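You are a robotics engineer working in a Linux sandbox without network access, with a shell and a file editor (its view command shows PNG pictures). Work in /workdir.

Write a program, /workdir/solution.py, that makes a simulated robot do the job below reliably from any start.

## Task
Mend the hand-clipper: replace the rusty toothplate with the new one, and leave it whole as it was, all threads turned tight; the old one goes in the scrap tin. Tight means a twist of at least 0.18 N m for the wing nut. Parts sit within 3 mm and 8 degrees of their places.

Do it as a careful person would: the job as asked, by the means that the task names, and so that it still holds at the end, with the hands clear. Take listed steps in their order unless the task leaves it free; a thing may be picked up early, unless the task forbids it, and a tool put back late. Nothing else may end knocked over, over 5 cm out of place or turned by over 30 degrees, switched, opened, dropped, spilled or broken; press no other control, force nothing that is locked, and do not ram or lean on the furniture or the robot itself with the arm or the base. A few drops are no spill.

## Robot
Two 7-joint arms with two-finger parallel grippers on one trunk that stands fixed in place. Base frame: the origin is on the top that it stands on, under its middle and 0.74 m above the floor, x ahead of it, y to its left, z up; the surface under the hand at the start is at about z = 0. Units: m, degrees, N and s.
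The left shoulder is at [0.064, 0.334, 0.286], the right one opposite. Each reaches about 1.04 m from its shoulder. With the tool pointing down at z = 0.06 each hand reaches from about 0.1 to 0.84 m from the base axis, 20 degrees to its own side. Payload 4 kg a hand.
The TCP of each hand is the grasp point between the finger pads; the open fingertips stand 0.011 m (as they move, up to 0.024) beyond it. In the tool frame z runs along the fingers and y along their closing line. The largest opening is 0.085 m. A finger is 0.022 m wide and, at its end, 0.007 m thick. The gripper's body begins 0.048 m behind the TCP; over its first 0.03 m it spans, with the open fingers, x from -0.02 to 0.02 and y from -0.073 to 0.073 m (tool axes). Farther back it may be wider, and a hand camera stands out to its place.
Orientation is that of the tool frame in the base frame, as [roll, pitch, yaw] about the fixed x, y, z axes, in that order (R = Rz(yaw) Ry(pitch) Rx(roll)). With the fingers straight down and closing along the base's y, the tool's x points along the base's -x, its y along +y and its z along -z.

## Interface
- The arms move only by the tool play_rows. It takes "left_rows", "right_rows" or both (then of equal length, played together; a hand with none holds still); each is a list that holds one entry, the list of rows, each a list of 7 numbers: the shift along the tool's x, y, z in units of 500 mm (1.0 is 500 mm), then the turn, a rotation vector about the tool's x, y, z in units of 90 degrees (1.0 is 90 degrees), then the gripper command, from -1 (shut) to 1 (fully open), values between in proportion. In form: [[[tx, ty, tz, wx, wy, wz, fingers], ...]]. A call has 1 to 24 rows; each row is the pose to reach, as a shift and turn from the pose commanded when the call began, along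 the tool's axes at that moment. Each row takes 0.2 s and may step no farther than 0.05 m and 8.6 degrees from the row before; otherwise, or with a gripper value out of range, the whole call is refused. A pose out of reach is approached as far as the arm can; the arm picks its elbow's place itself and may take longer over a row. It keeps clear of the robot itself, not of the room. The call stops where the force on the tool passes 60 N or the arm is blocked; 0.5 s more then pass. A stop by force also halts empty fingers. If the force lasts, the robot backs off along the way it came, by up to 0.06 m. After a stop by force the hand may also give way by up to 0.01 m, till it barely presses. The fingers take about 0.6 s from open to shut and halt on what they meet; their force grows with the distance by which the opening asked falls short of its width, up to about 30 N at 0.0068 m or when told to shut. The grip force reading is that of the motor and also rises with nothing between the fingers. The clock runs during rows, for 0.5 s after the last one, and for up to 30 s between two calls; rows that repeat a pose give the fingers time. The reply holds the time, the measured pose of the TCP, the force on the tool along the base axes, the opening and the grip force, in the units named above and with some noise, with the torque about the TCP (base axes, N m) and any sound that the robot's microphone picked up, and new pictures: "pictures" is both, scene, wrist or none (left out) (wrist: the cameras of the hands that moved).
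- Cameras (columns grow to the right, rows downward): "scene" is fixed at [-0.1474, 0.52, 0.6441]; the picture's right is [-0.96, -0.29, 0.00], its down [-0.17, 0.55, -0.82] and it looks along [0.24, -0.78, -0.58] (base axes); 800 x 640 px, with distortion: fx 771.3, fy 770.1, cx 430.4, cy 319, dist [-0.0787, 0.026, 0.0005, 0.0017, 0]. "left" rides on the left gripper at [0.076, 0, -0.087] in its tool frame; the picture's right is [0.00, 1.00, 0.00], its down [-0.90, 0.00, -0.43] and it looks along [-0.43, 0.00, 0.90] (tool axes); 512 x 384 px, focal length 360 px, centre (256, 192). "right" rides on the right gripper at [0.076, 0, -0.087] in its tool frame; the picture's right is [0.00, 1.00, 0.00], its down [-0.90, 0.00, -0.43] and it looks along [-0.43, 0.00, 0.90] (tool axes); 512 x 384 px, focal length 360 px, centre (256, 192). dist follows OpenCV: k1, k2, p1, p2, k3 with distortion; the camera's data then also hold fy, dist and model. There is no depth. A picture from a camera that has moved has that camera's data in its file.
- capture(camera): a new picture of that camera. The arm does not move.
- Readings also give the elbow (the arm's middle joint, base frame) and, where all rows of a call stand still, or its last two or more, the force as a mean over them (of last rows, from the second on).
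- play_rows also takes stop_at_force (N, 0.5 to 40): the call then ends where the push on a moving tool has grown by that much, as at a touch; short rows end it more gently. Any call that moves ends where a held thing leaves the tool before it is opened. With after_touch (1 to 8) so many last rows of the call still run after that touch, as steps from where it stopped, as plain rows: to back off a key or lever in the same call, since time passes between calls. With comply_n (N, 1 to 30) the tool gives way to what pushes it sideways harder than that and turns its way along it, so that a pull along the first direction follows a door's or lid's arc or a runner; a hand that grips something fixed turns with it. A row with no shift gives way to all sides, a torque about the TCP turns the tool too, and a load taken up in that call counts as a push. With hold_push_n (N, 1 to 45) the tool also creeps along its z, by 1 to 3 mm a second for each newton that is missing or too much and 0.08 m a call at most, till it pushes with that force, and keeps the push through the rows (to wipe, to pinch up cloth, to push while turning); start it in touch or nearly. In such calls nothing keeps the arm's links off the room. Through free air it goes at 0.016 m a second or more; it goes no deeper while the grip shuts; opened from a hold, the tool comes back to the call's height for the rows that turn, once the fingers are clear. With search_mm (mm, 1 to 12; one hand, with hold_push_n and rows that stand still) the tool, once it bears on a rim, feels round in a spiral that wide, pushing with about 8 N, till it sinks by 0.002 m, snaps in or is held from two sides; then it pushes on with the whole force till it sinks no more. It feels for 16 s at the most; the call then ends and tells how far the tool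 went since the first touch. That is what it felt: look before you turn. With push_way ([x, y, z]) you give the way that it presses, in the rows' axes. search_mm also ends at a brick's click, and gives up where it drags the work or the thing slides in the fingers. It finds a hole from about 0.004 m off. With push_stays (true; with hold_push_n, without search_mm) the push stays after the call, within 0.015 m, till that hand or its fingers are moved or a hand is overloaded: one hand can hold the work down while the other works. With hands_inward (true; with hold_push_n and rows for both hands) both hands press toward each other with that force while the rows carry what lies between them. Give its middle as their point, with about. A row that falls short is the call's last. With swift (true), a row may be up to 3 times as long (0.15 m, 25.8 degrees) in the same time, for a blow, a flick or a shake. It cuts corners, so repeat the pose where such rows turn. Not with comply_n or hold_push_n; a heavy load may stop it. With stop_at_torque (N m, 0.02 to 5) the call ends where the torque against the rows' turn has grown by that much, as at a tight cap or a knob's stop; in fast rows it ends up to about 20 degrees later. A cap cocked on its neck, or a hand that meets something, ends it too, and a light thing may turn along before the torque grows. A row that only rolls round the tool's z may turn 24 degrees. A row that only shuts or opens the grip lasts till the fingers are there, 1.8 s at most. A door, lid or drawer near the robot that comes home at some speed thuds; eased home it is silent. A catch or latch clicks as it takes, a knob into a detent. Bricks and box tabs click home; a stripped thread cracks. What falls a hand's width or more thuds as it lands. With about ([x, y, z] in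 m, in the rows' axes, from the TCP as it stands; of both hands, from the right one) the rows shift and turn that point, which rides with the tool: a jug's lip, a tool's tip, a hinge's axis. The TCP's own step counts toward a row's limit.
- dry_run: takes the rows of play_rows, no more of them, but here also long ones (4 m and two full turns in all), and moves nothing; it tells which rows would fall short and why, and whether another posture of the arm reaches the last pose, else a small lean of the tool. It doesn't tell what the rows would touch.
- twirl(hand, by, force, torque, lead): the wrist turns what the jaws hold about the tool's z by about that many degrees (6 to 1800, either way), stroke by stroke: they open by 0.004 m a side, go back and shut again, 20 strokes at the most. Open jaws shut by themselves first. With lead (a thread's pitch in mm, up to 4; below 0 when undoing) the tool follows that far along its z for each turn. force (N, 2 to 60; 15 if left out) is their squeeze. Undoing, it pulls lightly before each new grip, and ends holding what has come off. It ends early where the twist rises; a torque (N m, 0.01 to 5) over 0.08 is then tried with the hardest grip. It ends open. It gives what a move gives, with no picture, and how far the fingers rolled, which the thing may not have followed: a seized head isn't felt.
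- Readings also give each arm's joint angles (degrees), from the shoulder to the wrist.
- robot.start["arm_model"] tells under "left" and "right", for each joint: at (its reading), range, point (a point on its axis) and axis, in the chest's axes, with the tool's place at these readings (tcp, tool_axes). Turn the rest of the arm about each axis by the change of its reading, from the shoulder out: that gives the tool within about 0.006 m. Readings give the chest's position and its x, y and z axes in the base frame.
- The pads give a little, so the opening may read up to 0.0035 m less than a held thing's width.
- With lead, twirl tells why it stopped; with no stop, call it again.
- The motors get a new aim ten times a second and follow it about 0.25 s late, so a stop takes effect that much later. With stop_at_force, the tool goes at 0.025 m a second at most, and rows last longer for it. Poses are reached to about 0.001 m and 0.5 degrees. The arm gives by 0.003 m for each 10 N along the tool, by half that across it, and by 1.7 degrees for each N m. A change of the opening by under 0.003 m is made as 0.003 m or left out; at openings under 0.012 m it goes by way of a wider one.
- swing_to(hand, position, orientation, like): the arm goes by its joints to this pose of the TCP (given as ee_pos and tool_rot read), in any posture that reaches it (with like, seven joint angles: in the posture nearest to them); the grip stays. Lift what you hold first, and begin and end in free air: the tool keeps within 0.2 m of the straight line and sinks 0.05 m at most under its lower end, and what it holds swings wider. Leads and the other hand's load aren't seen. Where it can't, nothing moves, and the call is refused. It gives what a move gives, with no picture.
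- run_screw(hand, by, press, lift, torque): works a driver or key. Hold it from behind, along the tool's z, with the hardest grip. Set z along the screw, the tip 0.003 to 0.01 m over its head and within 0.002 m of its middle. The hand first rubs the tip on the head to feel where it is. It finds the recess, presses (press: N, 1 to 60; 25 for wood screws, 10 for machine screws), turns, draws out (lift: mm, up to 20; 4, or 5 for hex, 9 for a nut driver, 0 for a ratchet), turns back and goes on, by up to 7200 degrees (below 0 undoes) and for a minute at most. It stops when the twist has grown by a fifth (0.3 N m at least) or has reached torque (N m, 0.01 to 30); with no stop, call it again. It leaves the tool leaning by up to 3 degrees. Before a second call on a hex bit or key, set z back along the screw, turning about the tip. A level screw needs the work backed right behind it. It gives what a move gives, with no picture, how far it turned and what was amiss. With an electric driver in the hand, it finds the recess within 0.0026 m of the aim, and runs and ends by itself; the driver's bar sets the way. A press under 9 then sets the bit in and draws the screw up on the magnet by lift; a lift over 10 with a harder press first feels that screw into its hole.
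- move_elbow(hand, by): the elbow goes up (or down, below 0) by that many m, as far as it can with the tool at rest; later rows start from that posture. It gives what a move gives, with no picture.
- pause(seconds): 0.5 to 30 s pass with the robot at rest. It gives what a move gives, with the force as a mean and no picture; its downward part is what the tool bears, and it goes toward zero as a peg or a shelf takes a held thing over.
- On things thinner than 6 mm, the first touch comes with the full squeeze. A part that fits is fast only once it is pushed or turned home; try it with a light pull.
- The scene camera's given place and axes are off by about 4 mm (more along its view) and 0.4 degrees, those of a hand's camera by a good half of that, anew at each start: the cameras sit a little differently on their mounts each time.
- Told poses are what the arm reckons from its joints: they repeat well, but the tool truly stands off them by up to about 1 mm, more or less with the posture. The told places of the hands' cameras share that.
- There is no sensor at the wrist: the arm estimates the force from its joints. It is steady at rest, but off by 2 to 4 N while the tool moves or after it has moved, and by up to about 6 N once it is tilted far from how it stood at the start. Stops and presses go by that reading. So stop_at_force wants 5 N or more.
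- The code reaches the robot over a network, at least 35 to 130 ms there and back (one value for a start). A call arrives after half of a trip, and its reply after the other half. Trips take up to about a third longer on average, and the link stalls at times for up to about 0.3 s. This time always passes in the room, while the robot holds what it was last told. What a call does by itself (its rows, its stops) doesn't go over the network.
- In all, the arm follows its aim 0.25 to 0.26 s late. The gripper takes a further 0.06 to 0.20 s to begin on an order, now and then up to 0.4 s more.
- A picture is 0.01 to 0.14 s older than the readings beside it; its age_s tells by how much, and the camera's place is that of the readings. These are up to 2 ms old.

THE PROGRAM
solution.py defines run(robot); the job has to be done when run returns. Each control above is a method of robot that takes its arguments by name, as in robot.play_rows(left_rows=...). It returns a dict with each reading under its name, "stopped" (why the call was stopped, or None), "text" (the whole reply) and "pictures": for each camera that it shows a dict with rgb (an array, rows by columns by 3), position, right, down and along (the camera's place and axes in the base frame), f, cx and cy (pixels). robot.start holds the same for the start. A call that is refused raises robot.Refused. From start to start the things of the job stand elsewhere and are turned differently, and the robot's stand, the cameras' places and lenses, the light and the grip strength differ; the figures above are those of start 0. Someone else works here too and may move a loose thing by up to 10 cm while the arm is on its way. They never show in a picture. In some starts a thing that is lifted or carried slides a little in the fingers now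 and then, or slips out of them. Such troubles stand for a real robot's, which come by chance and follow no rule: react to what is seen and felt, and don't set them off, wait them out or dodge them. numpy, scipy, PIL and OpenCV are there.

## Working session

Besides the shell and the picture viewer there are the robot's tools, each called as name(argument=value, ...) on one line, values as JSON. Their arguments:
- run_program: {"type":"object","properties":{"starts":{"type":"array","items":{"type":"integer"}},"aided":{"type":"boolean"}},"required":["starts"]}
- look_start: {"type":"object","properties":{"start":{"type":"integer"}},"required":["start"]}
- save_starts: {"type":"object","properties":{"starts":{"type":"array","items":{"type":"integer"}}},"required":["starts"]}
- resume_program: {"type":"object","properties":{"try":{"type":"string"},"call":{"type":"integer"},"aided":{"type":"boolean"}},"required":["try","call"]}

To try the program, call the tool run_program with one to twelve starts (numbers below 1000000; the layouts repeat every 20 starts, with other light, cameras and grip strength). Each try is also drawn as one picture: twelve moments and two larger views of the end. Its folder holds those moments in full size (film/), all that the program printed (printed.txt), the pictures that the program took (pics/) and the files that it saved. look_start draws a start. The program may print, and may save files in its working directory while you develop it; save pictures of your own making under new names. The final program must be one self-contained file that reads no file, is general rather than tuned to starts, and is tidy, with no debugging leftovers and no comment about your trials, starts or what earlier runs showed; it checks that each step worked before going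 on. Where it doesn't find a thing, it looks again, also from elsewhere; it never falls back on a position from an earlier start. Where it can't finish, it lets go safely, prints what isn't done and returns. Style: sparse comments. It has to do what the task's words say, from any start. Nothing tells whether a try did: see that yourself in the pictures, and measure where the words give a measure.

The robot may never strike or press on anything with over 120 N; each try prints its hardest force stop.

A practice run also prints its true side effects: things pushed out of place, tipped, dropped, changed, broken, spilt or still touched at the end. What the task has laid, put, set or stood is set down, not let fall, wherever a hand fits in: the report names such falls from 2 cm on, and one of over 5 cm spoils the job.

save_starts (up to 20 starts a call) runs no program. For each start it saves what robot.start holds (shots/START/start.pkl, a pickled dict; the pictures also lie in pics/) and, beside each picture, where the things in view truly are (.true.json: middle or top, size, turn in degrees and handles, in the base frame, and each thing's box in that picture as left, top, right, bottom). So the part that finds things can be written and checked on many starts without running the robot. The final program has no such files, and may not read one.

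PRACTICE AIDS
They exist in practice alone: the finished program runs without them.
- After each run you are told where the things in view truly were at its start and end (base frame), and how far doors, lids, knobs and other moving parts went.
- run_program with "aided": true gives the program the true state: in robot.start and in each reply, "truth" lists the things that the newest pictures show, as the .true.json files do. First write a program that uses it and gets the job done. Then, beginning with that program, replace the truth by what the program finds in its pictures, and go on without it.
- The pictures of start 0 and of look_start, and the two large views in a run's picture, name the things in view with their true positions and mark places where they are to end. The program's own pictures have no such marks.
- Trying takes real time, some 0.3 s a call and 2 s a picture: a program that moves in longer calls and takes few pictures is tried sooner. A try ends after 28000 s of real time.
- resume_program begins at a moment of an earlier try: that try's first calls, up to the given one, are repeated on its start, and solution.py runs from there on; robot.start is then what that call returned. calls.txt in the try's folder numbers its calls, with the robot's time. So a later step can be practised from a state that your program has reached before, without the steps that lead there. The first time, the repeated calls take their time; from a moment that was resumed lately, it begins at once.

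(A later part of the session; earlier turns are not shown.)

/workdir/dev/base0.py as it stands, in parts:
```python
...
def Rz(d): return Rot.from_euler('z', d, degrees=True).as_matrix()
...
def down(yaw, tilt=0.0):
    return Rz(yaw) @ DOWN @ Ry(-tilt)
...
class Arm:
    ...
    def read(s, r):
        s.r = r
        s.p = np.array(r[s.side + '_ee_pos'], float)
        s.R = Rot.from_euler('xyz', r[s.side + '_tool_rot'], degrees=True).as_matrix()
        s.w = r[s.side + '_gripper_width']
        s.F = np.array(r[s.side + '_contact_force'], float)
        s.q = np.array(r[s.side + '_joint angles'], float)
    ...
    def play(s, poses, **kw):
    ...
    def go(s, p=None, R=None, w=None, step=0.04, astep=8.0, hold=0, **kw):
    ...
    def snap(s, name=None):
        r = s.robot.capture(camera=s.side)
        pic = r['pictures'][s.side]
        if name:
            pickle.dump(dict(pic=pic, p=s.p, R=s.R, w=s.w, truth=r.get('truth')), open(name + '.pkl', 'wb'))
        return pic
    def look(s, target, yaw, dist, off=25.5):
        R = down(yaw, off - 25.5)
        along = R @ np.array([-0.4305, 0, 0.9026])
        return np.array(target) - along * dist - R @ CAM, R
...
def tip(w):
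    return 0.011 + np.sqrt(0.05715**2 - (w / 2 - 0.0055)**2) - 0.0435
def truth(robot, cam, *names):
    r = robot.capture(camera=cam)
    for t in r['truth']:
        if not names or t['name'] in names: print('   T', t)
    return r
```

```bash
cd /workdir; cat dev/geo.py dev/cal.py dev/og.py dev/mont.py; ls runs/007_start5; cat shots/5/pics/*scene*.true.json | head -c 3000
```

```text
import pickle, numpy as np, cv2
def project(pic, P):
    P = np.asarray(P, float)
    d = P - pic['position']
    z = d @ pic['along']; x = d @ pic['right'] / z; y = d @ pic['down'] / z
    if 'dist' in pic:
        k1, k2, p1, p2, k3 = pic['dist']; r2 = x*x + y*y
        k = 1 + k1*r2 + k2*r2*r2 + k3*r2**3
        x, y = x*k + 2*p1*x*y + p2*(r2 + 2*x*x), y*k + p1*(r2 + 2*y*y) + 2*p2*x*y
    return np.stack([pic['f']*x + pic['cx'], pic.get('fy', pic['f'])*y + pic['cy']], -1)
def ray(pic, uv):
    K = np.array([[pic['f'],0,pic['cx']],[0,pic.get('fy',pic['f']),pic['cy']],[0,0,1]])
    n = cv2.undistortPoints(np.array([[uv]],float), K, np.array(pic.get('dist',np.zeros(5)),float))[0,0]
    d = pic['along'] + n[0]*pic['right'] + n[1]*pic['down']
    return d/np.linalg.norm(d)
def hit(pic, uv, z):
    d = ray(pic, uv); return pic['position'] + d*(z - pic['position'][2])/d[2]
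def tri(obs):
    A = np.zeros((3,3)); b = np.zeros(3)
    for pic, uv in obs:
        d = ray(pic, uv); M = np.eye(3) - np.outer(d,d); A += M; b += M @ pic['position']
    return np.linalg.solve(A,b)
def scene(i): return pickle.load(open(f'/workdir/shots/{i}/start.pkl','rb'))['pictures']['scene']
def ortho(pic, c, yaw, z, xr, yr, res):
    a = np.radians(yaw); xs = np.arange(xr[0], xr[1], res); ys = np.arange(yr[1], yr[0], -res)
    X, Y = np.meshgrid(xs, ys)
    P = np.stack([c[0] + X*np.cos(a) - Y*np.sin(a), c[1] + X*np.sin(a) + Y*np.cos(a), np.full_like(X, z)], -1)
    uv = project(pic, P).astype(np.float32)
    return cv2.remap(pic['rgb'], uv[...,0], uv[...,1], cv2.INTER_CUBIC)
from geo import *
from scipy.spatial.transform import Rotation as Rot
from scipy.optimize import least_squares
import glob
def load(f): return pickle.load(open(f,'rb'))
def corrected(pic, x):
    A = np.stack([pic['right'], pic['down'], pic['along']], 1)
    A = Rot.from_matrix(A).as_matrix()
    q = dict(pic); q['position'] = pic['position'] + A @ x[:3]
    B = A @ Rot.from_rotvec(x[3:6]).as_matrix()
    q['right'], q['down'], q['along'] = B.T
    if len(x) > 6: q['f'] = pic['f'] * (1 + x[6]); q['cx'] = pic['cx'] + x[7]; q['cy'] = pic['cy'] + x[8]
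    return q
def screw(pic, P, r=0.009, res=0.0002):
    uv = project(pic, P)
    if not (8 < uv[0] < 504 and 8 < uv[1] < 376): return None
    o = ortho(pic, P, 0, P[2], (-r, r + res / 2), (-r - res / 2, r), res).astype(np.float32)
    yl = (o[..., 0] + o[..., 1]) / 2 - o[..., 2]
    n = o.shape[0] // 2
    Y, X = np.mgrid[-n:n + 1, -n:n + 1] * res
    rr = np.hypot(X, Y)
    k = np.where(rr < 0.0032, -1.0 / (rr < 0.0032).sum(), np.where((rr > 0.004) & (rr < 0.006), 1.0 / ((rr > 0.004) & (rr < 0.006)).sum(), 0)).astype(np.float32)
    s = cv2.filter2D(yl, -1, k, borderType=cv2.BORDER_REPLICATE); s[rr > 0.005] = 0
    i, j = np.unravel_index(s.argmax(), s.shape)
    d = np.hypot(X - X[i, j], Y - Y[i, j])
    ring = (d > 0.0045) & (d < 0.006)
    hi, lo = np.median(yl[ring]), np.median(yl[d < 0.002])
    if hi - lo < 25 or np.percentile(yl[ring], 5) < lo + 0.6 * (hi - lo): return None
    w = np.clip((hi - yl) / (hi - lo) * 2 - 0.5, 0, 1) * (d < 0.005)
    c = np.array([(w * X).sum(), -(w * Y).sum()]) / w.sum()
    return project(pic, P + [c[0], c[1], 0]), np.sqrt(w.sum() / np.pi) * res
if __name__ == '__main__':
    fs = sorted(glob.glob('../runs/004_start16/*.pkl') + glob.glob('../runs/005_start16/*.pkl')+ glob.glob('../runs/003_start16/clip*.pkl'))
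    S = np.array([[-.043, .041, .03], [.043, .041, .03], [-.043, -.129, .03], [.043, -.129, .03]]) + [0.24, -0.165, 0]
    p = load('../runs/004_start16/cal1.pkl')['pic']
    S = np.array([hit(p, uv, 0.03) for uv in [(352, 68), (338, 191), (101, 68)]]); S = np.vstack([S, S[1] + S[2] - S[0]]); print(S - [0.24, -0.165, 0])
    obs = []
    for f in fs:
        pic = load(f)['pic']
        for k in range(4):
            o = screw(pic, S[k])
            if o is not None: obs.append((pic, k, o[0], f, o[1]))
    print(len(obs), np.median([o[4] for o in obs]))
    for ni in (6, 9):
        def res(x):
            P = x[ni:].reshape(4, 3)
            return np.concatenate([project(corrected(pic, x[:ni]), P[k]) - uv for pic, k, uv, f, r in obs])
        r = least_squares(res, np.r_[np.zeros(ni), S.ravel()], loss='soft_l1', f_scale=0.5, x_scale='jac')
        print(r.x[:ni].round(5)); print(((r.x[ni:].reshape(4, 3) - [0.24, -0.165, 0]) * 1000).round(2)); print('rms', np.sqrt(np.mean(r.fun ** 2)))
        if ni == 6: np.save('cal16.npy', r.x[:6])
    for o, e in zip(obs, r.fun.reshape(-1, 2)): print(o[3][-22:], o[1], e.round(1), end=' | ')
from cal import *
X16 = np.load('/workdir/dev/cal16.npy')
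def grid(pic, c, yaw, z, xr, yr, res, step=0.005):
    im = ortho(pic, c, yaw, z, xr, yr, res)[..., ::-1].copy()
    im = (255 * (im / 255.) ** 0.7).astype(np.uint8)
    ov = im.copy()
    for x in np.arange(np.ceil(xr[0] / step), xr[1] / step):
        u = int(round((x * step - xr[0]) / res)); cv2.line(ov, (u, 0), (u, 5000), (0, 255, 255) if x % 2 == 0 else (0, 200, 0), 1)
        if x % 2 == 0: cv2.putText(im, f'{x*step*1000:.0f}', (u + 2, 12), 0, 0.45, (0, 0, 255), 1); cv2.putText(ov, f'{x*step*1000:.0f}', (u + 2, 12), 0, 0.45, (0, 0, 255), 1)
    for y in np.arange(np.ceil(yr[0] / step), yr[1] / step):
        v = int(round((yr[1] - y * step) / res)); cv2.line(ov, (0, v), (5000, v), (0, 255, 255) if y % 2 == 0 else (0, 200, 0), 1)
        if y % 2 == 0: cv2.putText(im, f'{y*step*1000:.0f}', (2, v - 2), 0, 0.45, (0, 0, 255), 1); cv2.putText(ov, f'{y*step*1000:.0f}', (2, v - 2), 0, 0.45, (0, 0, 255), 1)
    return cv2.addWeighted(im, 0.75, ov, 0.25, 0)
def P(f): return corrected(load('/workdir/runs/' + f + '.pkl')['pic'], X16)
def side(pic, c, yaw, axis, at, ur, zr, res, step=0.005):
    a = np.radians(yaw); ex = np.array([np.cos(a), np.sin(a), 0]); ey = np.array([-np.sin(a), np.cos(a), 0]); ez = np.array([0, 0, 1.])
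    u, n = (ey, ex) if axis == 'x' else (ex, ey)
    B = np.stack([u, ez, n]); o = np.array([c[0], c[1], 0]) + n * at
    q = dict(pic); q['position'] = B @ (pic['position'] - o)
    for k in ('right', 'down', 'along'): q[k] = B @ pic[k]
    return grid(q, (0, 0), 0, 0, ur, zr, res, step)
C16 = (0.2405, -0.1648)
import sys, pickle, numpy as np, cv2
def load(f):
    if f.endswith('.pkl'): return pickle.load(open(f,'rb'))['pic']['rgb'][..., ::-1].copy()
    return cv2.imread(f)
out, cols, sc = sys.argv[1], int(sys.argv[2]), float(sys.argv[3])
ims = []
for f in sys.argv[4:]:
    crop = None
    if '@' in f: f, c = f.split('@'); crop = [int(v) for v in c.split(',')]
    im = load(f)
    if crop: im = im[crop[1]:crop[3], crop[0]:crop[2]]
    im = cv2.resize(im, None, fx=sc, fy=sc, interpolation=cv2.INTER_CUBIC if sc > 1 else cv2.INTER_AREA)
    cv2.putText(im, '/'.join(f.split('/')[-2:])[-28:], (3, 12), 0, 0.4, (0, 255, 255), 1)
    ims.append(im)
h = max(i.shape[0] for i in ims); w = max(i.shape[1] for i in ims)
rows = (len(ims) + cols - 1) // cols
M = np.zeros((rows * h, cols * w, 3), np.uint8)
for k, im in enumerate(ims): M[k // cols * h:k // cols * h + im.shape[0], k % cols * w:k % cols * w + im.shape[1]] = im
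cv2.imwrite(out, M)
bare.pkl
cal0.pkl
cal1.pkl
cal2.pkl
cal3.pkl
cal4.pkl
cal5.pkl
calls.txt
cover_down.pkl
cover_over.pkl
cover_shut.pkl
cover_table.pkl
cover_up.pkl
film
film.png
handle_down.pkl
handle_over.pkl
handle_shut.pkl
handle_table.pkl
handle_up.pkl
lever_down.pkl
lever_over.pkl
lever_shut.pkl
lever_table.pkl
lever_up.pkl
nut_off.pkl
nut_up.pkl
old_over.pkl
old_shut.pkl
old_tin.pkl
old_up.pkl
pics
printed.txt
solution.py
spring_down.pkl
spring_over.pkl
spring_shut.pkl
spring_table.pkl
spring_up.pkl
tin.pkl
washer_down.pkl
washer_over.pkl
washer_shut.pkl
washer_table.pkl
washer_up.pkl
{"time_s": 0.0, "things": [{"name": "new toothplate", "centre": [0.134, -0.136, 0.007], "size": [0.042, 0.024, 0.015], "yaw": -31.0, "tilt": 0, "foot_top_z": [0.0, 0.015], "box": [443, 394, 471, 421]}, {"name": "thumb handle", "centre": [0.222, -0.229, 0.044], "size": [0.054, 0.154, 0.017], "yaw": 0.0, "tilt": 0, "foot_top_z": [0.035, 0.052], "box": [430, 300, 473, 340]}, {"name": "finger lever", "centre": [0.253, -0.224, 0.047], "size": [0.051, 0.162, 0.01], "yaw": 0.0, "tilt": 0, "foot_top_z": [0.041, 0.052], "box": [413, 284, 444, 327]}, {"name": "head cover", "centre": [0.24, -0.166, 0.051], "size": [0.043, 0.057, 0.022], "yaw": 0.0, "tilt": 0, "foot_top_z": [0.04, 0.062], "box": [388, 323, 431, 366]}, {"name": "brass washer", "centre": [0.24, -0.165, 0.066], "size": [0.02, 0.02, 0.008], "yaw": 0.0, "tilt": 0, "foot_top_z": [0.062, 0.07], "box": [402, 334, 416, 344]}, {"name": "wing nut", "centre": [0.24, -0.165, 0.079], "size": [0.034, 0.014, 0.019], "yaw": 0.0, "tilt": 0, "foot_top_z": [0.07, 0.089], "box": [399, 324, 419, 340]}, {"name": "rusty toothplate", "centre": [0.24, -0.143, 0.042], "size": [0.042, 0.024, 0.015], "yaw": 0.0, "tilt": 0, "foot_top_z": [0.035, 0.05], "box":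 [386, 354, 417, 371]}, {"name": "scrap tin", "top": [0.221, 0.109, 0.004], "size": [0.1, 0.076], "yaw": 144.0}, {"name": "clipper leaflet", "centre": [0.524, -0.203, 0.133], "size": [0.42, 0.193, 0.265], "yaw": -94.0, "tilt": 0, "foot_top_z": [0.0, 0.265], "box": [126, 95, 406, 384]}]}
```

```bash
cd /workdir/runs/007_start5; python ../../dev/mont.py /tmp/m1.png 3 1.2 lever_up.pkl lever_table.pkl handle_up.pkl handle_table.pkl old_up.pkl bare.pkl; python ../../dev/mont.py /tmp/m2.png 3 1.2 nut_up.pkl washer_up.pkl washer_table.pkl cover_up.pkl cover_table.pkl tin.pkl
```

```text
(no output)
```

View /tmp/m1.png

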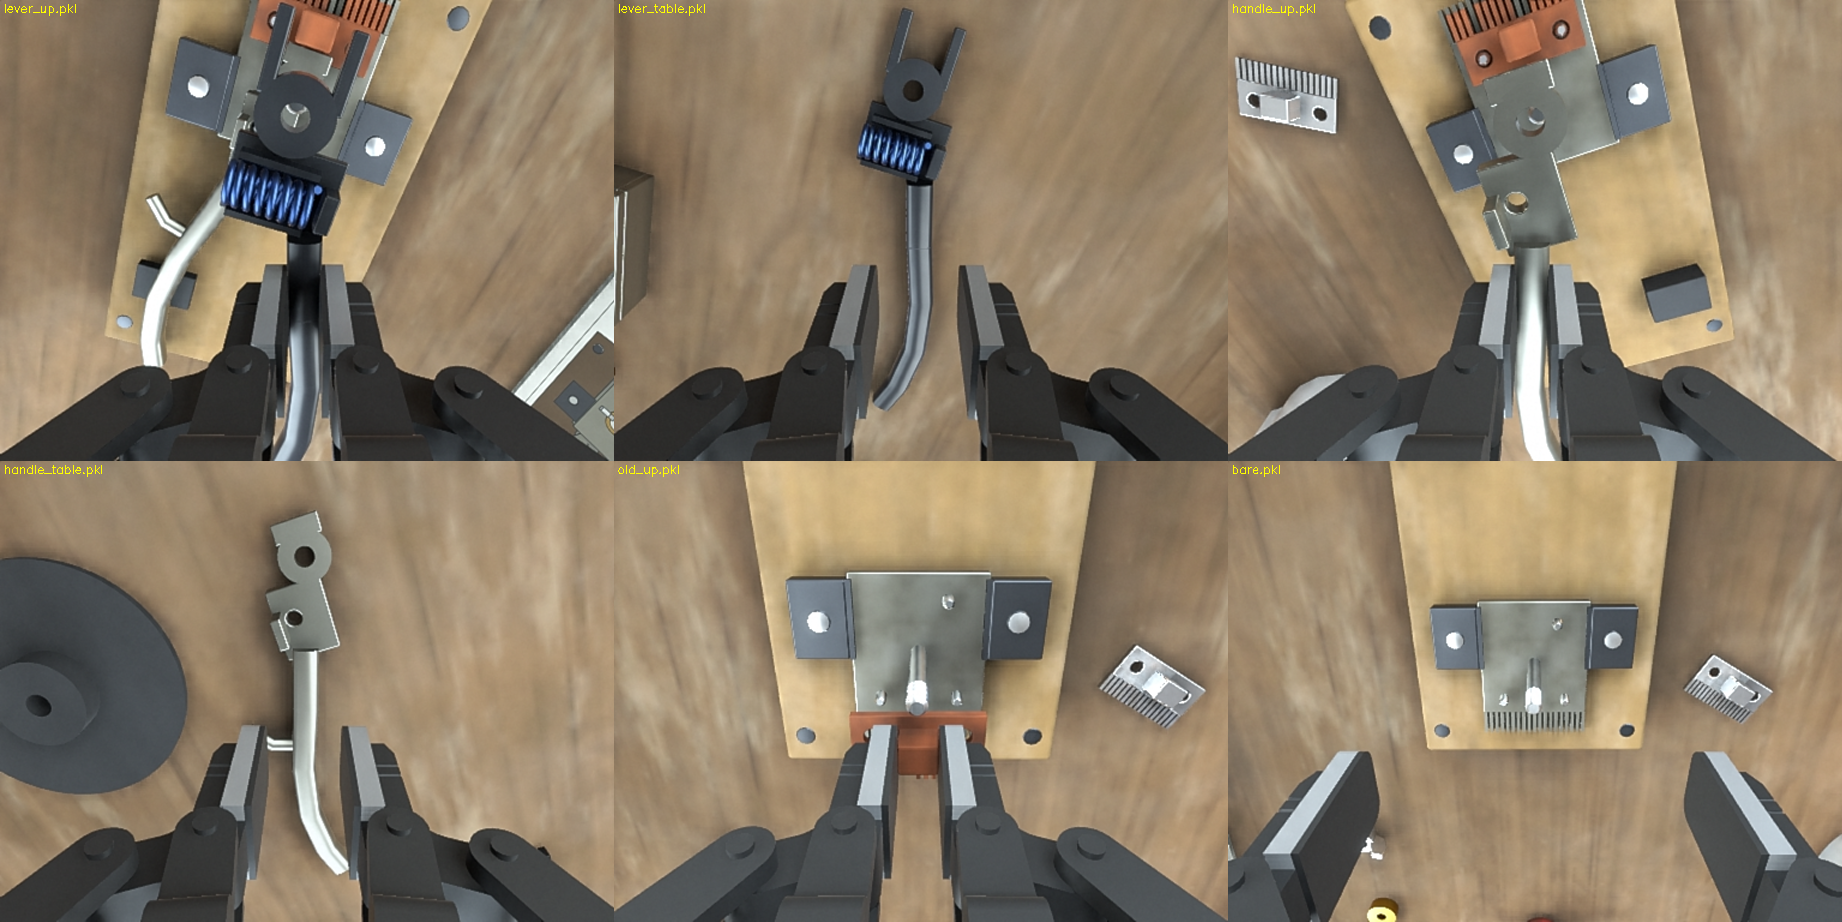

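View /tmp/m2.png

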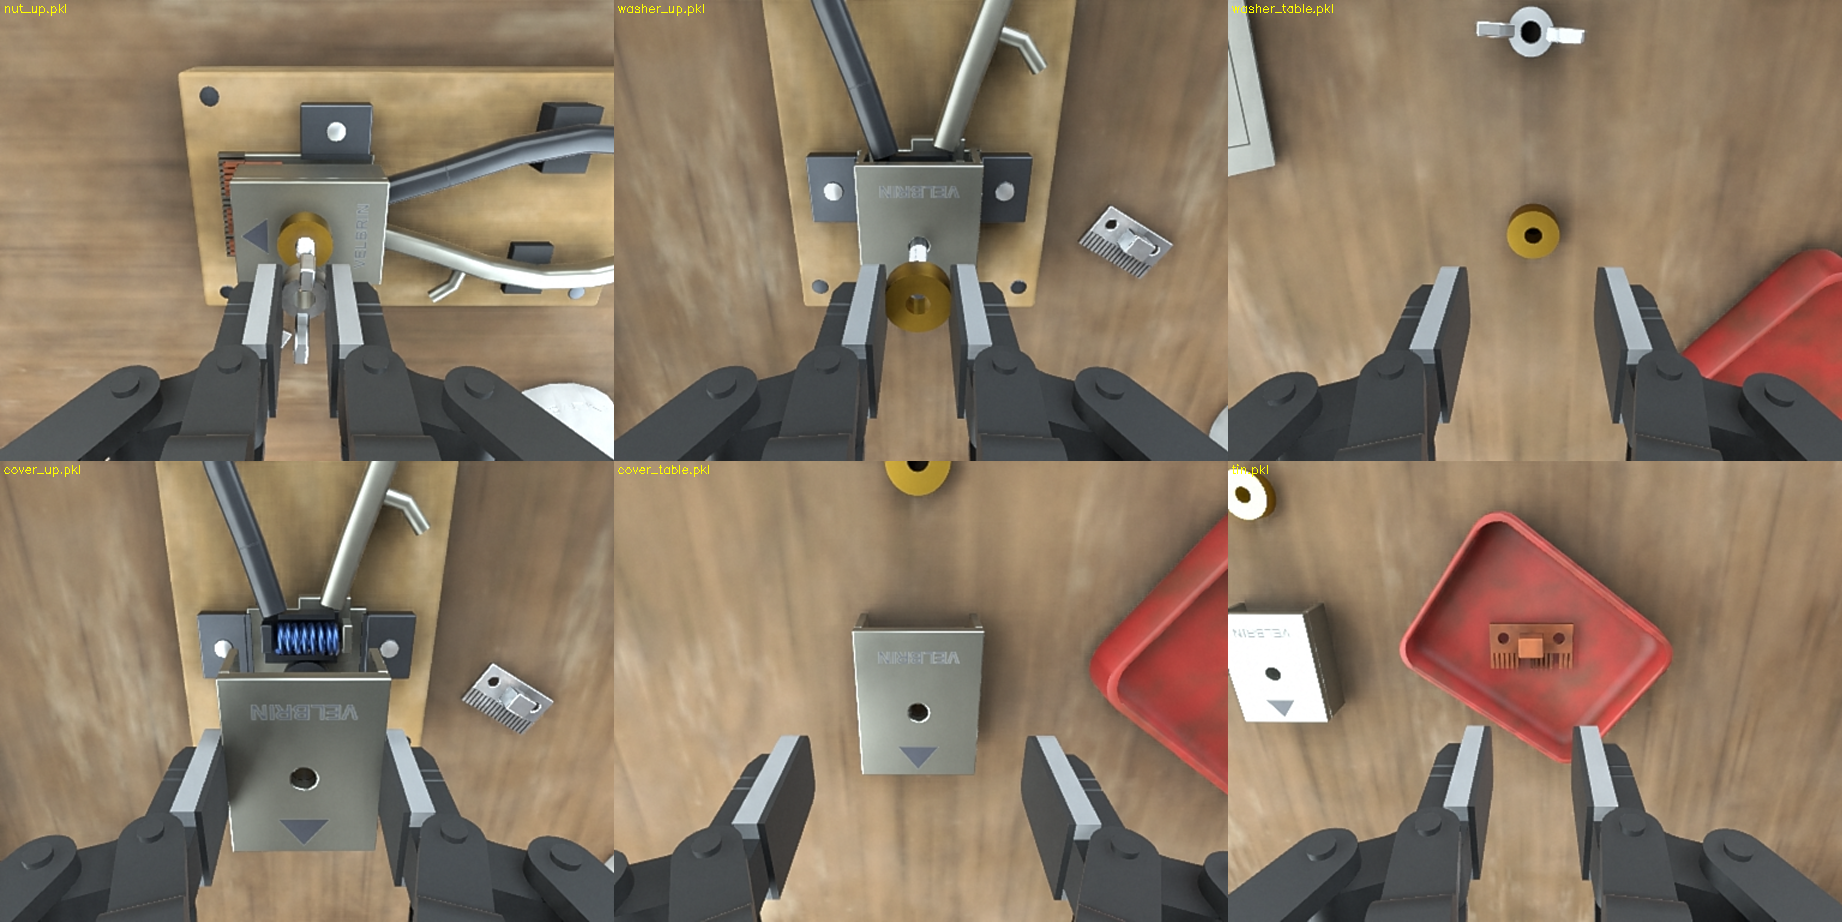

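```bash
cd /workdir; tail -5 runs/007_start5/calls.txt; grep -n "down p\|shut p\| at p" runs/007_start5/printed.txt | cut -c1-150
cat > dev/e7.py <<'EOF'
def mv(A, p=None, yaw=None, w=None, **kw):
    p = A.cp if p is None else np.array(p, float)
    y0 = A.yaw; yaw = y0 if yaw is None else yaw
    g = A.g if w is None else float(np.clip(w / 0.085 * 2 - 1, -1, 1))
    step = kw.pop('step', 0.04); hold = kw.pop('hold', 0)
    n = int(max(1, np.ceil(np.linalg.norm(p - A.cp) / step), np.ceil(abs(yaw - y0) / 8)))
    poses = [(A.cp + (p - A.cp) * k / n, down(y0 + (yaw - y0) * k / n), g) for k in range(1, n + 1)]
    r = A.play(poses + [poses[-1]] * hold, **kw)
    if r['stopped'] and 'force on the tool changed' in r['stopped']:
        A.cp = np.array([p[0], p[1], A.p[2]]); A.cR = down(yaw)
    A.yaw = yaw
    return r
def fine(A, p):
    for k in range(3):
        e = p - A.p
        if np.abs(e).max() < 0.0004: break
        A.cp = A.cp - 0.7 * e
        mv(A, p)
def elbow(A):
    r = A.robot.move_elbow(hand=A.side, by=0.3); A.read(r)
def show(A, tag): print(tag, A.p.round(4), 'err', ((A.p - A.cp) * 1000).round(1), 'w', A.w, 'F', A.F, 't', A.r['t'])
PARTS = {'thumb handle': ([-0.0178, -0.047, 0.0365], 251.2, 0.009, 0.018, 0.035, (0.38, 0.35)),
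         'finger lever': ([0.0185, -0.049, 0.0425], 288.8, 0.009, 0.02, 0.0415, (0.47, 0.16)),
         'head cover': ([0, 0, 0.050], 90, 0.043, 0.057, 0.040, (0.35, 0.12)),
         'brass washer': ([0, 0, 0.0632], 90, 0.02, 0.034, 0.062, (0.35, 0.04))}
def run(robot):
    L = Arm(robot, 'left'); L.yaw = 90
    n = np.array([0.2402, -0.1655, 0])
    fine(L, n + [0, 0, 0.13])
    c = np.array([0.134, -0.136, 0]) + Rz(-31) @ [0, -0.0035, 0]
    zt = tip(0.012)
    mv(L, c + [0, 0, 0.13], 239, w=0.03); elbow(L); mv(L, c + [0, 0, 0.07]); L.snap('new_over'); mv(L, c + [0, 0, 0.015 + zt]); fine(L, c + [0, 0, 0.015 + zt]); L.snap('new_near')
    mv(L, c + [0, 0, 0.0055 + zt], step=0.004); mv(L, w=0); show(L, 'new shut'); L.snap('new_shut')
    mv(L, c + [0, 0, 0.125]); L.snap('new_up'); t = n + [0, 0.0185, 0.0405 + zt]
    mv(L, [*t[:2], 0.125], 270); L.snap('new_above'); mv(L, t + [0, 0, 0.014], step=0.01); fine(L, t + [0, 0, 0.014]); L.snap('new_pins')
    mv(L, t - [0, 0, 0.003], stop_at_force=6, step=0.002); show(L, 'new in'); print('want', t); L.snap('new_in')
    mv(L, w=0.024); mv(L, [*t[:2], 0.1]); L.snap('new_done'); truth(robot, 'left', 'new toothplate')
    for name, (g, yaw, w, wo, zb, xy) in PARTS.items():
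        tag = name.split()[-1]
        t = n + g + [0, 0, tip(w)]
        s = np.array([*xy, t[2] - zb])
        mv(L, [*L.cp[:2], 0.125]); mv(L, [*xy, 0.125], yaw, w=wo + 0.004); elbow(L); mv(L, s + [0, 0, 0.012]); fine(L, s + [0, 0, 0.012]); mv(L, s, step=0.006); L.snap(tag + '_pre')
        mv(L, w=0); show(L, tag + ' shut'); L.snap(tag + '_shut')
        up = t + [0, 0, 0.088 - zb]
        mv(L, [*xy, up[2]], step=0.02); mv(L, up); fine(L, up); L.snap(tag + '_above')
        mv(L, t - [0, 0, 0.003], stop_at_force=6, step=0.003); show(L, tag + ' in'); print('want', t); L.snap(tag + '_in')
        mv(L, w=wo + 0.004); mv(L, [*t[:2], 0.125]); L.snap(tag + '_done'); truth(robot, 'left', name, 'coil spring')
EOF
cat dev/base0.py dev/kin0.py dev/e7.py > solution.py
```

```text
200 272.2 s play_rows
201 272.2 s capture
202 274.2 s play_rows
203 274.2 s capture
204 274.2 s capture
9:nut down p [ 0.3499 -0.0301  0.028 ] err [-0.1 -0.1  0. ] aerr [ 0.  -0.  -0.1] w 0.0141 F [-1.7 -1.4  0.6] q [ 70.6  45.2  30.2 103.9 -33.7  40.1 -
11:washer at p [ 0.2399 -0.1654  0.0873] err [-0.1 -0.4 -0.4] aerr [ 0.1 -0.   0. ] w 0.0344 F [-1.3 -1.6  1.5] q [76.4 42.6 10.9 87.2 -9.3 51.2 27.6]
12:washer shut p [ 0.2399 -0.1654  0.0873] err [-0.1 -0.4 -0.4] aerr [ 0.1 -0.   0. ] w 0.0199 F [-1.5 -1.5  1.2] q [76.4 42.6 10.9 87.2 -9.3 51.2 27.
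15:washer down p [0.3498 0.0399 0.0249] err [-0.2 -0.1  0. ] aerr [ 0.1 -0.   0. ] w 0.0199 F [-0.8 -0.5  0.9] q [ 50.8  39.    8.4 113.7 -11.1  28.1 
17:cover at p [ 0.2404 -0.1651  0.0726] err [ 0.4 -0.1  0.2] aerr [-0. -0.  0.] w 0.0576 F [ 0.4 -1.1 -0.8] q [75.7 43.8  9.8 87.9 -8.9 49.1 27.3] t 1
18:cover shut p [ 0.2403 -0.1651  0.0726] err [ 0.3 -0.1  0.2] aerr [-0. -0.  0.] w 0.0428 F [ 0.3 -1.3 -0.5] q [75.7 43.8  9.8 87.9 -8.9 49.1 27.3] t
21:cover down p [0.3498 0.1199 0.0325] err [-0.2 -0.1  0. ] aerr [ 0.1 -0.   0. ] w 0.0428 F [-0.1 -1.9  2.3] q [ 41.1  34.4   7.2 123.3 -10.3  22.9  
28:spring at p [ 0.2361 -0.1874  0.0964] err [0. 0. 0.] aerr [0. 0. 0.] w 0.0196 F [-1.5 -1.9  1. ] q [ 62.1  44.9 -16.   82.   14.   54.6  98. ] t 18
29:spring shut p [ 0.2363 -0.1874  0.096 ] err [ 0.2  0.  -0.4] aerr [ 0.   0.1 -0.1] w 0.0 F [-3.6 -1.6 -0.1] q [ 61.9  45.3 -16.3  81.4  13.9  55.3 
31:spring down p [0.3514 0.2093 0.0247] err [ 1.4 -0.7 -1.6] aerr [-0.1  0.  -0.2] w 0.0 F [-0.8 -1.1  1.4] q [ 14.3  34.1 -10.5 130.9  20.9  16.4 137
32:lever at p [ 0.2587 -0.2137  0.0669] err [ 0.2  0.3 -0.2] aerr [-0.16  0.16 -0.3 ] w 0.0188 F [ 0.  -0.7 -0.6] q [  79.3   50.5   18.4   75.8  -17.
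33:lever shut p [ 0.2586 -0.2137  0.0671] err [ 0.1  0.3 -0. ] aerr [-0.06  0.19 -0.3 ] w 0.0097 F [-0.3  0.  -0.3] q [  79.3   50.5   18.4   75.8  -1
36:lever down p [0.472  0.1591 0.0259] err [ 2.  -0.9  0. ] aerr [-0.09 -0.03 -0.2 ] w 0.0097 F [-0.1 -0.5  0.4] q [  33.6   42.    16.7  106.9  -20.2
38:handle at p [ 0.2218 -0.2124  0.0611] err [-0.4 -0.4 -0. ] aerr [-0.16 -0.16 -0.2 ] w 0.0177 F [-0.2 -2.5  0.6] q [  79.6   48.9   11.4   79.3  -10
39:handle shut p [ 0.2229 -0.2127  0.0614] err [ 0.7 -0.7  0.3] aerr [-0.13 -0.38 -0.3 ] w 0.0097 F [ 2.1 -3.2  0. ] q [  79.6   48.9   11.5   79.2  -
42:handle down p [0.3819 0.3483 0.0263] err [ 1.9 -1.7  0. ] aerr [-0.06 -0.19 -0.2 ] w 0.0097 F [-1.1 -0.5  0.6] q [  3.   33.4   8.8 130.3 -17.   17
```

resume_program(try="007_start5", call=204, aided=true)

```text
start 5: the program ran to its end; ended at 384 s after 112 calls; force stops 5, the hardest at 71 N; side effects: none; picture: runs/008_start5/film.png
truly, at the start (base frame, m): new toothplate middle [0.134, -0.136, 0.007], turned -31.0 degrees; thumb handle middle [0.222, -0.229, 0.044], turned 0.0 degrees; finger lever middle [0.253, -0.224, 0.047], turned 0.0 degrees; head cover middle [0.24, -0.166, 0.051], turned 0.0 degrees; brass washer middle [0.24, -0.165, 0.066], turned 0.0 degrees; wing nut middle [0.24, -0.165, 0.079], turned 0.0 degrees; rusty toothplate middle [0.24, -0.143, 0.042], turned 0.0 degrees; scrap tin top [0.221, 0.109, 0.004], turned 144.0 degrees; clipper leaflet middle [0.524, -0.203, 0.133], turned -94.0 degrees
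truly, at the end (base frame, m): new toothplate middle [0.24, -0.143, 0.042], turned 0.0 degrees; thumb handle middle [0.172, -0.217, 0.011], turned 166.0 degrees; finger lever middle [0.237, -0.229, 0.046], turned 14.0 degrees; coil spring middle [0.175, -0.234, 0.029], turned -69.0 degrees; head cover middle [0.24, -0.166, 0.055], turned -1.0 degrees; brass washer middle [0.24, -0.165, 0.07], turned 38.0 degrees; wing nut middle [0.351, -0.03, 0.01], turned 176.0 degrees; rusty toothplate middle [0.223, 0.111, 0.011], turned 0.0 degrees; scrap tin top [0.221, 0.109, 0.004], turned 144.0 degrees; clipper leaflet middle [0.524, -0.203, 0.133], turned -94.0 degrees; scrap tin middle [0.221, 0.109, 0.012], turned 144.0 degrees
 row 6 (left hand): the force on the tool changed by as much as was asked; the commanded pose now lies on the row's line, as far along as the tool got"]
lever in [ 0.2587 -0.2143  0.1029] err [0.  0.2 0. ] w 0.0097 F [ 0.8 -1.1  0.7] t 338.2
want [ 0.2587     -0.2145      0.06714125]
   T {'name': 'finger lever', 'centre': [0.237, -0.229, 0.045], 'size': [0.051, 0.162, 0.01], 'yaw': 14.0, 'tilt': 7, 'foot_top_z': [0.036, 0.054]}
   T {'name': 'coil spring', 'centre': [0.175, -0.234, 0.029], 'size': [0.024, 0.012, 0.012], 'yaw': -69.0, 'tilt': 64, 'foot_top_z': [0.019, 0.038]}
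cover shut [0.3499 0.1196 0.0327] err [-0.1 -0.4  0.3] w 0.0428 F [-0.9 -1.6 -1.1] t 352.5
STOP stopped in row 14 (left hand): the force on the tool changed by as much as was asked; the commanded pose now lies on the row's line, as far along as the tool got ["left joints allow a turn about the tool's z of: [200.0, -230.0]", 'stops so far: 5, the hardest at 71 N', "stopped in row 14 (left hand): the force on the tool changed by as much as was asked; the commanded pose now lies on the row's line, as far along as the tool got"]
cover in [ 0.2406 -0.1655  0.0858] err [0.4 0.  0. ] w 0.0428 F [ 2.4 -3.5  1.8] t 362.5
want [ 0.2402     -0.1655      0.07236458]
   T {'name': 'coil spring', 'centre': [0.175, -0.234, 0.029], 'size': [0.024, 0.012, 0.012], 'yaw': -69.0, 'tilt': 64, 'foot_top_z': [0.019, 0.038]}
   T {'name': 'head cover', 'centre': [0.24, -0.166, 0.055], 'size': [0.043, 0.057, 0.022], 'yaw': 0.0, 'tilt': 8, 'foot_top_z': [0.04, 0.07]}
washer shut [0.3502 0.0401 0.0252] err [ 0.2  0.1 -0.5] w 0.0196 F [ 0.5 -3.   0.9] t 375.4
STOP stopped in row 9 (left hand): the force on the tool changed by as much as was asked; the commanded pose now lies on the row's line, as far along as the tool got ["left joints allow a turn about the tool's z of: [200.0, -230.0]", 'stops so far: 5, the hardest at 71 N', "stopped in row 9 (left hand): the force on the tool changed by as much as was asked; the commanded pose now lies on the row's line, as far along as the tool got"]
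washer in [ 0.2401 -0.1655  0.0919] err [-0.1  0.   0. ] w 0.0196 F [-0.2 -1.8  1.5] t 382.1
want [ 0.2402     -0.1655      0.08767256]
   T {'name': 'coil spring', 'centre': [0.175, -0.234, 0.029], 'size': [0.024, 0.012, 0.012], 'yaw': -69.0, 'tilt': 64, 'foot_top_z': [0.019, 0.038]}
   T {'name': 'brass washer', 'centre': [0.24, -0.165, 0.07], 'size': [0.02, 0.02, 0.008], 'yaw': 38.0, 'tilt': 8, 'foot_top_z': [0.064, 0.075]}
```

```bash
cd /workdir/runs/008_start5; cut -c1-200 printed.txt | head -20; python ../../dev/mont.py /tmp/m1.png 4 0.95 new_over.pkl new_shut.pkl new_above.pkl new_pins.pkl new_done.pkl handle_shut.pkl handle_above.pkl handle_in.pkl handle_done.pkl lever_above.pkl lever_in.pkl lever_done.pkl
```

```text
new shut [ 0.1315 -0.1386  0.0298] err [-0.7  0.4 -0.3] w 0.012 F [0.4 0.  1.5] t 284.4
new in [ 0.2395 -0.1472  0.0647] err [-0.7 -0.2  2.6] w 0.012 F [-1.3 -0.7  4.5] t 291.8
want [ 0.2402     -0.147       0.06514781]
   T {'name': 'new toothplate', 'centre': [0.24, -0.143, 0.042], 'size': [0.042, 0.024, 0.015], 'yaw': 0.0, 'tilt': 0, 'foot_top_z': [0.035, 0.05]}
handle shut [0.3807 0.3499 0.0263] err [ 0.7 -0.1  0.2] w 0.0097 F [-0.8 -1.9  0.7] t 306.1
STOP stopped in row 8 (left hand): the force on the tool changed by as much as was asked; the commanded pose now lies on the row's line, as far along as the tool got ["left joints allow a turn about t
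handle in [ 0.2222 -0.2137  0.1005] err [-0.2 -1.2  0. ] w 0.0097 F [-0.3 -2.4  0.4] t 315.6
want [ 0.2224     -0.2125      0.06114125]
   T {'name': 'thumb handle', 'centre': [0.172, -0.217, 0.011], 'size': [0.054, 0.154, 0.017], 'yaw': 166.0, 'tilt': 125, 'foot_top_z': [-0.028, 0.05]}
lever shut [0.4697 0.1603 0.0261] err [-0.3  0.3  0.5] w 0.0097 F [-0.4 -0.5 -0.1] t 329.9
STOP stopped in row 6 (left hand): the force on the tool changed by as much as was asked; the commanded pose now lies on the row's line, as far along as the tool got ["left joints allow a turn about t
lever in [ 0.2587 -0.2143  0.1029] err [0.  0.2 0. ] w 0.0097 F [ 0.8 -1.1  0.7] t 338.2
want [ 0.2587     -0.2145      0.06714125]
   T {'name': 'finger lever', 'centre': [0.237, -0.229, 0.045], 'size': [0.051, 0.162, 0.01], 'yaw': 14.0, 'tilt': 7, 'foot_top_z': [0.036, 0.054]}
   T {'name': 'coil spring', 'centre': [0.175, -0.234, 0.029], 'size': [0.024, 0.012, 0.012], 'yaw': -69.0, 'tilt': 64, 'foot_top_z': [0.019, 0.038]}
cover shut [0.3499 0.1196 0.0327] err [-0.1 -0.4  0.3] w 0.0428 F [-0.9 -1.6 -1.1] t 352.5
STOP stopped in row 14 (left hand): the force on the tool changed by as much as was asked; the commanded pose now lies on the row's line, as far along as the tool got ["left joints allow a turn about 
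cover in [ 0.2406 -0.1655  0.0858] err [0.4 0.  0. ] w 0.0428 F [ 2.4 -3.5  1.8] t 362.5
want [ 0.2402     -0.1655      0.07236458]
   T {'name': 'coil spring', 'centre': [0.175, -0.234, 0.029], 'size': [0.024, 0.012, 0.012], 'yaw': -69.0, 'tilt': 64, 'foot_top_z': [0.019, 0.038]}
```

View /tmp/m1.png

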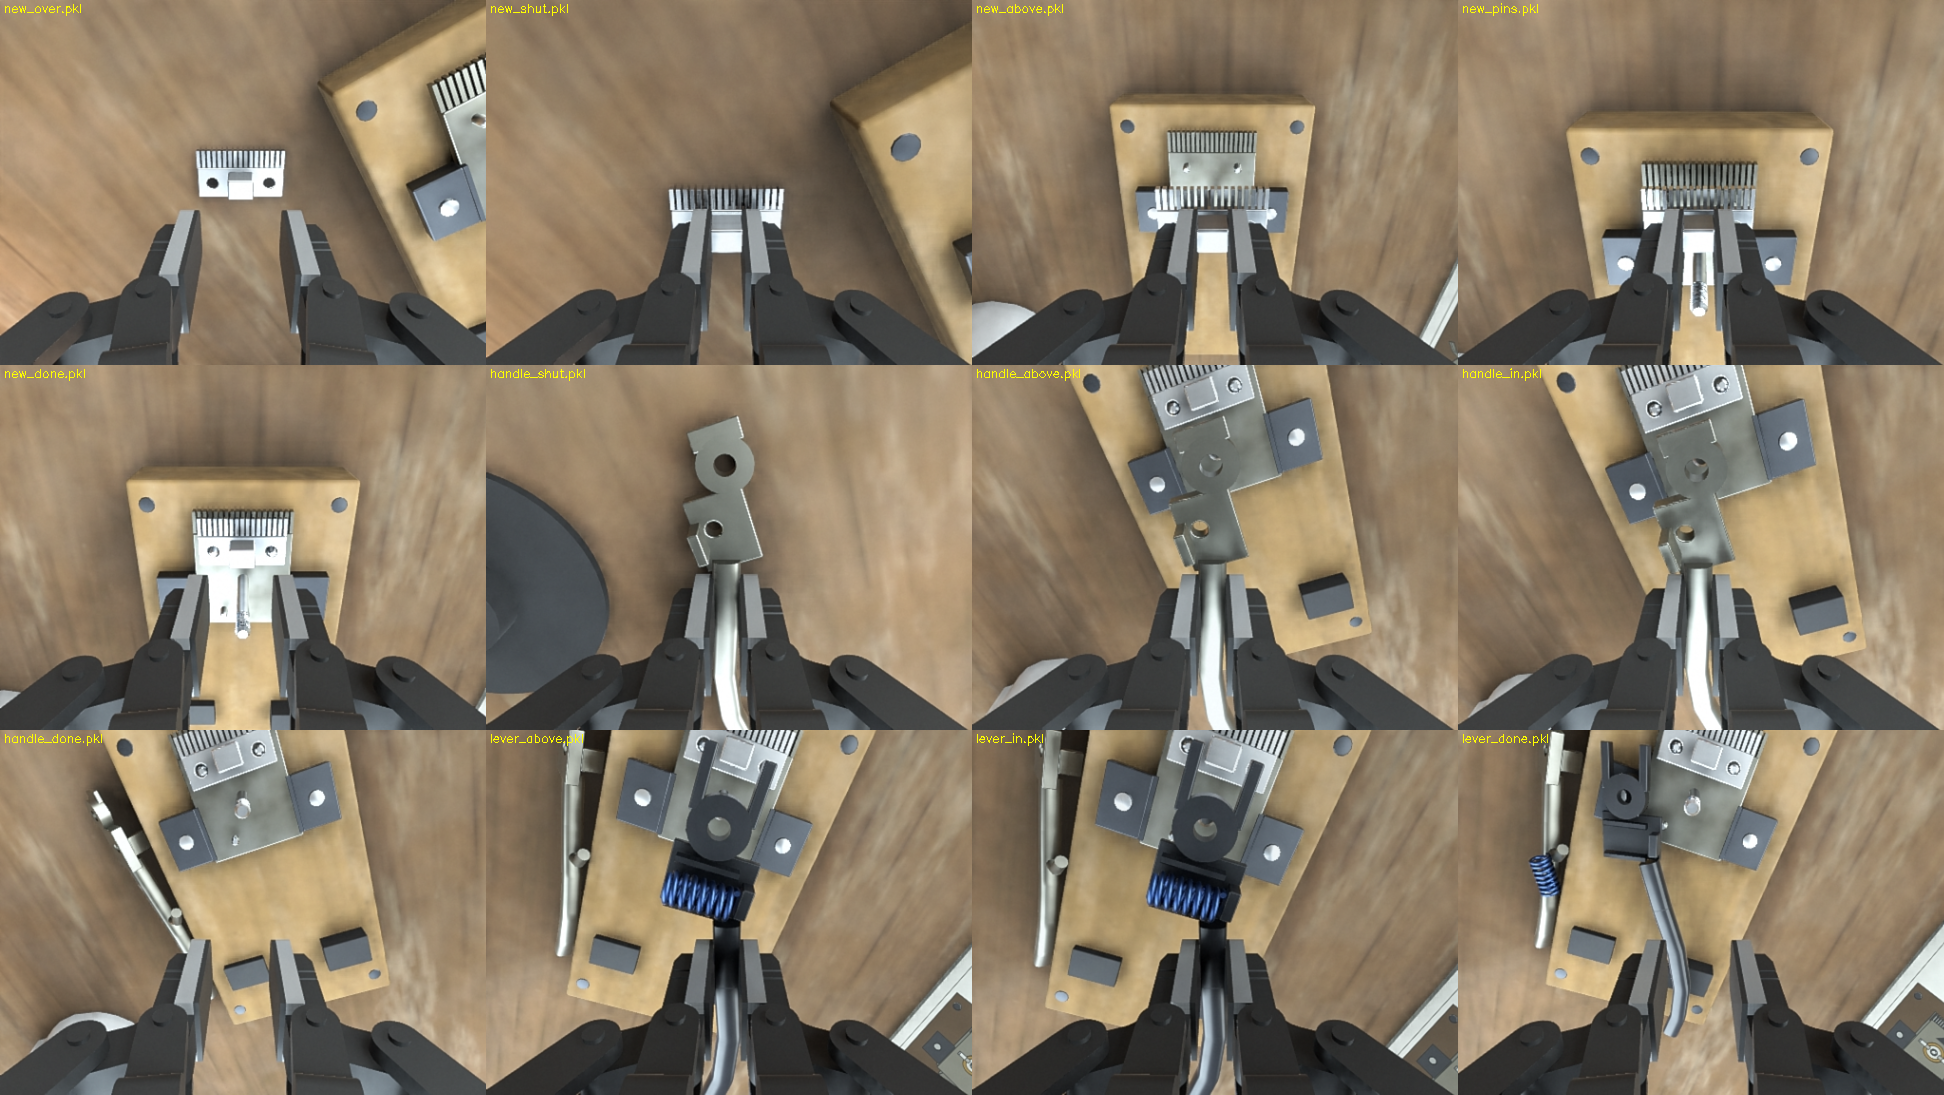

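```bash
cd /workdir; python - <<'EOF'
s=open('dev/e7.py').read()
head=s[:s.index('PARTS =')]
open('dev/mv0.py','w').write(head)
open('dev/e8.py','w').write('''
def orbit(L, c, name, lst, d=0.135):
    c = np.array(c)
    for i, (yaw, off) in enumerate(lst):
        p, R = L.look(c, yaw, d, off)
        L.go([*L.cp[:2], max(L.cp[2], 0.13)], down(L.yaw)); mv(L, [*p[:2], max(p[2], 0.13)], yaw, w=0.085); elbow(L)
        L.go(p, R, hold=1); L.snap(f'{name}{i}')
def run(robot):
    L = Arm(robot, 'left'); L.yaw = 90
    orbit(L, [0.24, -0.165, 0.05], 'base', [(90, 5), (90, 55), (0, 55), (0, 5), (180, 30), (270, 55), (270, 5)], 0.16)
    orbit(L, [0.134, -0.136, 0.007], 'new', [(239, 5), (239, 55), (59, 50), (120, 5), (-31, 45)], 0.14)
    orbit(L, [0.351, -0.03, 0.01], 'nut', [(0, 5), (0, 58), (90, 58), (90, 5), (270, 58)], 0.135)
    orbit(L, [0.35, 0.04, 0.004], 'washer', [(270, 5), (0, 55)], 0.135)
    orbit(L, [0.35, 0.119, 0.011], 'cover', [(0, 58), (90, 60), (90, 5), (270, 60)], 0.14)
    orbit(L, [0.4535, 0.198, 0.005], 'lever', [(270, 5), (270, 55), (180, 55), (90, 55), (90, 5), (0, 55)], 0.135)
    orbit(L, [0.467, 0.14, 0.005], 'leverall', [(0, 5), (0, 50), (180, 5)], 0.19)
    orbit(L, [0.396, 0.387, 0.005], 'handle', [(180, 55), (270, 5), (270, 55), (90, 55), (90, 5), (0, 50)], 0.135)
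    orbit(L, [0.378, 0.333, 0.005], 'handleall', [(0, 5), (180, 50), (180, 5)], 0.19)
''')
EOF
cat dev/base0.py dev/kin0.py dev/mv0.py dev/e8.py > solution.py; python dev/mont.py /tmp/m1.png 5 0.48 $(for i in $(seq 0 19); do ls shots/$i/pics/*scene*.png; done)
```

```text
(no output)
```

resume_program(try="007_start5", call=204, aided=true)

```text
start 5: the program ran to its end; ended at 545 s after 206 calls; force stops 0; side effects: none; picture: runs/009_start5/film.png
truly, at the start (base frame, m): new toothplate middle [0.134, -0.136, 0.007], turned -31.0 degrees; thumb handle middle [0.222, -0.229, 0.044], turned 0.0 degrees; finger lever middle [0.253, -0.224, 0.047], turned 0.0 degrees; head cover middle [0.24, -0.166, 0.051], turned 0.0 degrees; brass washer middle [0.24, -0.165, 0.066], turned 0.0 degrees; wing nut middle [0.24, -0.165, 0.079], turned 0.0 degrees; rusty toothplate middle [0.24, -0.143, 0.042], turned 0.0 degrees; scrap tin top [0.221, 0.109, 0.004], turned 144.0 degrees; clipper leaflet middle [0.524, -0.203, 0.133], turned -94.0 degrees
truly, at the end (base frame, m): new toothplate middle [0.134, -0.136, 0.007], turned -31.0 degrees; thumb handle middle [0.378, 0.333, 0.008], turned -1.0 degrees; finger lever middle [0.467, 0.149, 0.005], turned 1.0 degrees; head cover middle [0.35, 0.119, 0.011], turned 0.0 degrees; brass washer middle [0.35, 0.04, 0.004], turned 39.0 degrees; wing nut middle [0.351, -0.03, 0.01], turned 176.0 degrees; rusty toothplate middle [0.223, 0.111, 0.011], turned 0.0 degrees; scrap tin top [0.221, 0.109, 0.004], turned 144.0 degrees; clamp disc middle [0.29, 0.38, 0.008], turned -90.0 degrees; red hair swatch middle [0.297, 0.481, 0.008], turned -91.0 degrees; scrap tin middle [0.221, 0.109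, 0.012], turned 144.0 degrees
STOP None ['left hand out of reach, approached as far as the arm can: row 3 (row 3: the arm would meet the other arm; short by 0.01 m and 2.0 degrees)', "left joints allow a turn about the tool's z of: [150.0, 0.0]", 'stops so far: 5, the hardest at 71 N']
STOP None ['left hand out of reach, approached as far as the arm can: row 4 (row 4: the arm would meet the other arm; short by 0.004 m and 1.0 degrees)', "left joints allow a turn about the tool's z of: [20.0, -60.0]", 'stops so far: 5, the hardest at 71 N']
STOP None ['left hand out of reach, approached as far as the arm can: row 4 (row 4: joint 4, 7 at its end (1 is at the shoulder); short by 0.011 m and 3.0 degrees)', "left joints allow a turn about the tool's z of: [30.0, -360.0]", 'stops so far: 5, the hardest at 71 N']
STOP None ['left hand out of reach, approached as far as the arm can: row 3 (row 3: joint 4 at its end (1 is at the shoulder); short by 0.013 m and 6.0 degrees)', "left joints allow a turn about the tool's z of: [250.0, -190.0]", 'stops so far: 5, the hardest at 71 N']
```

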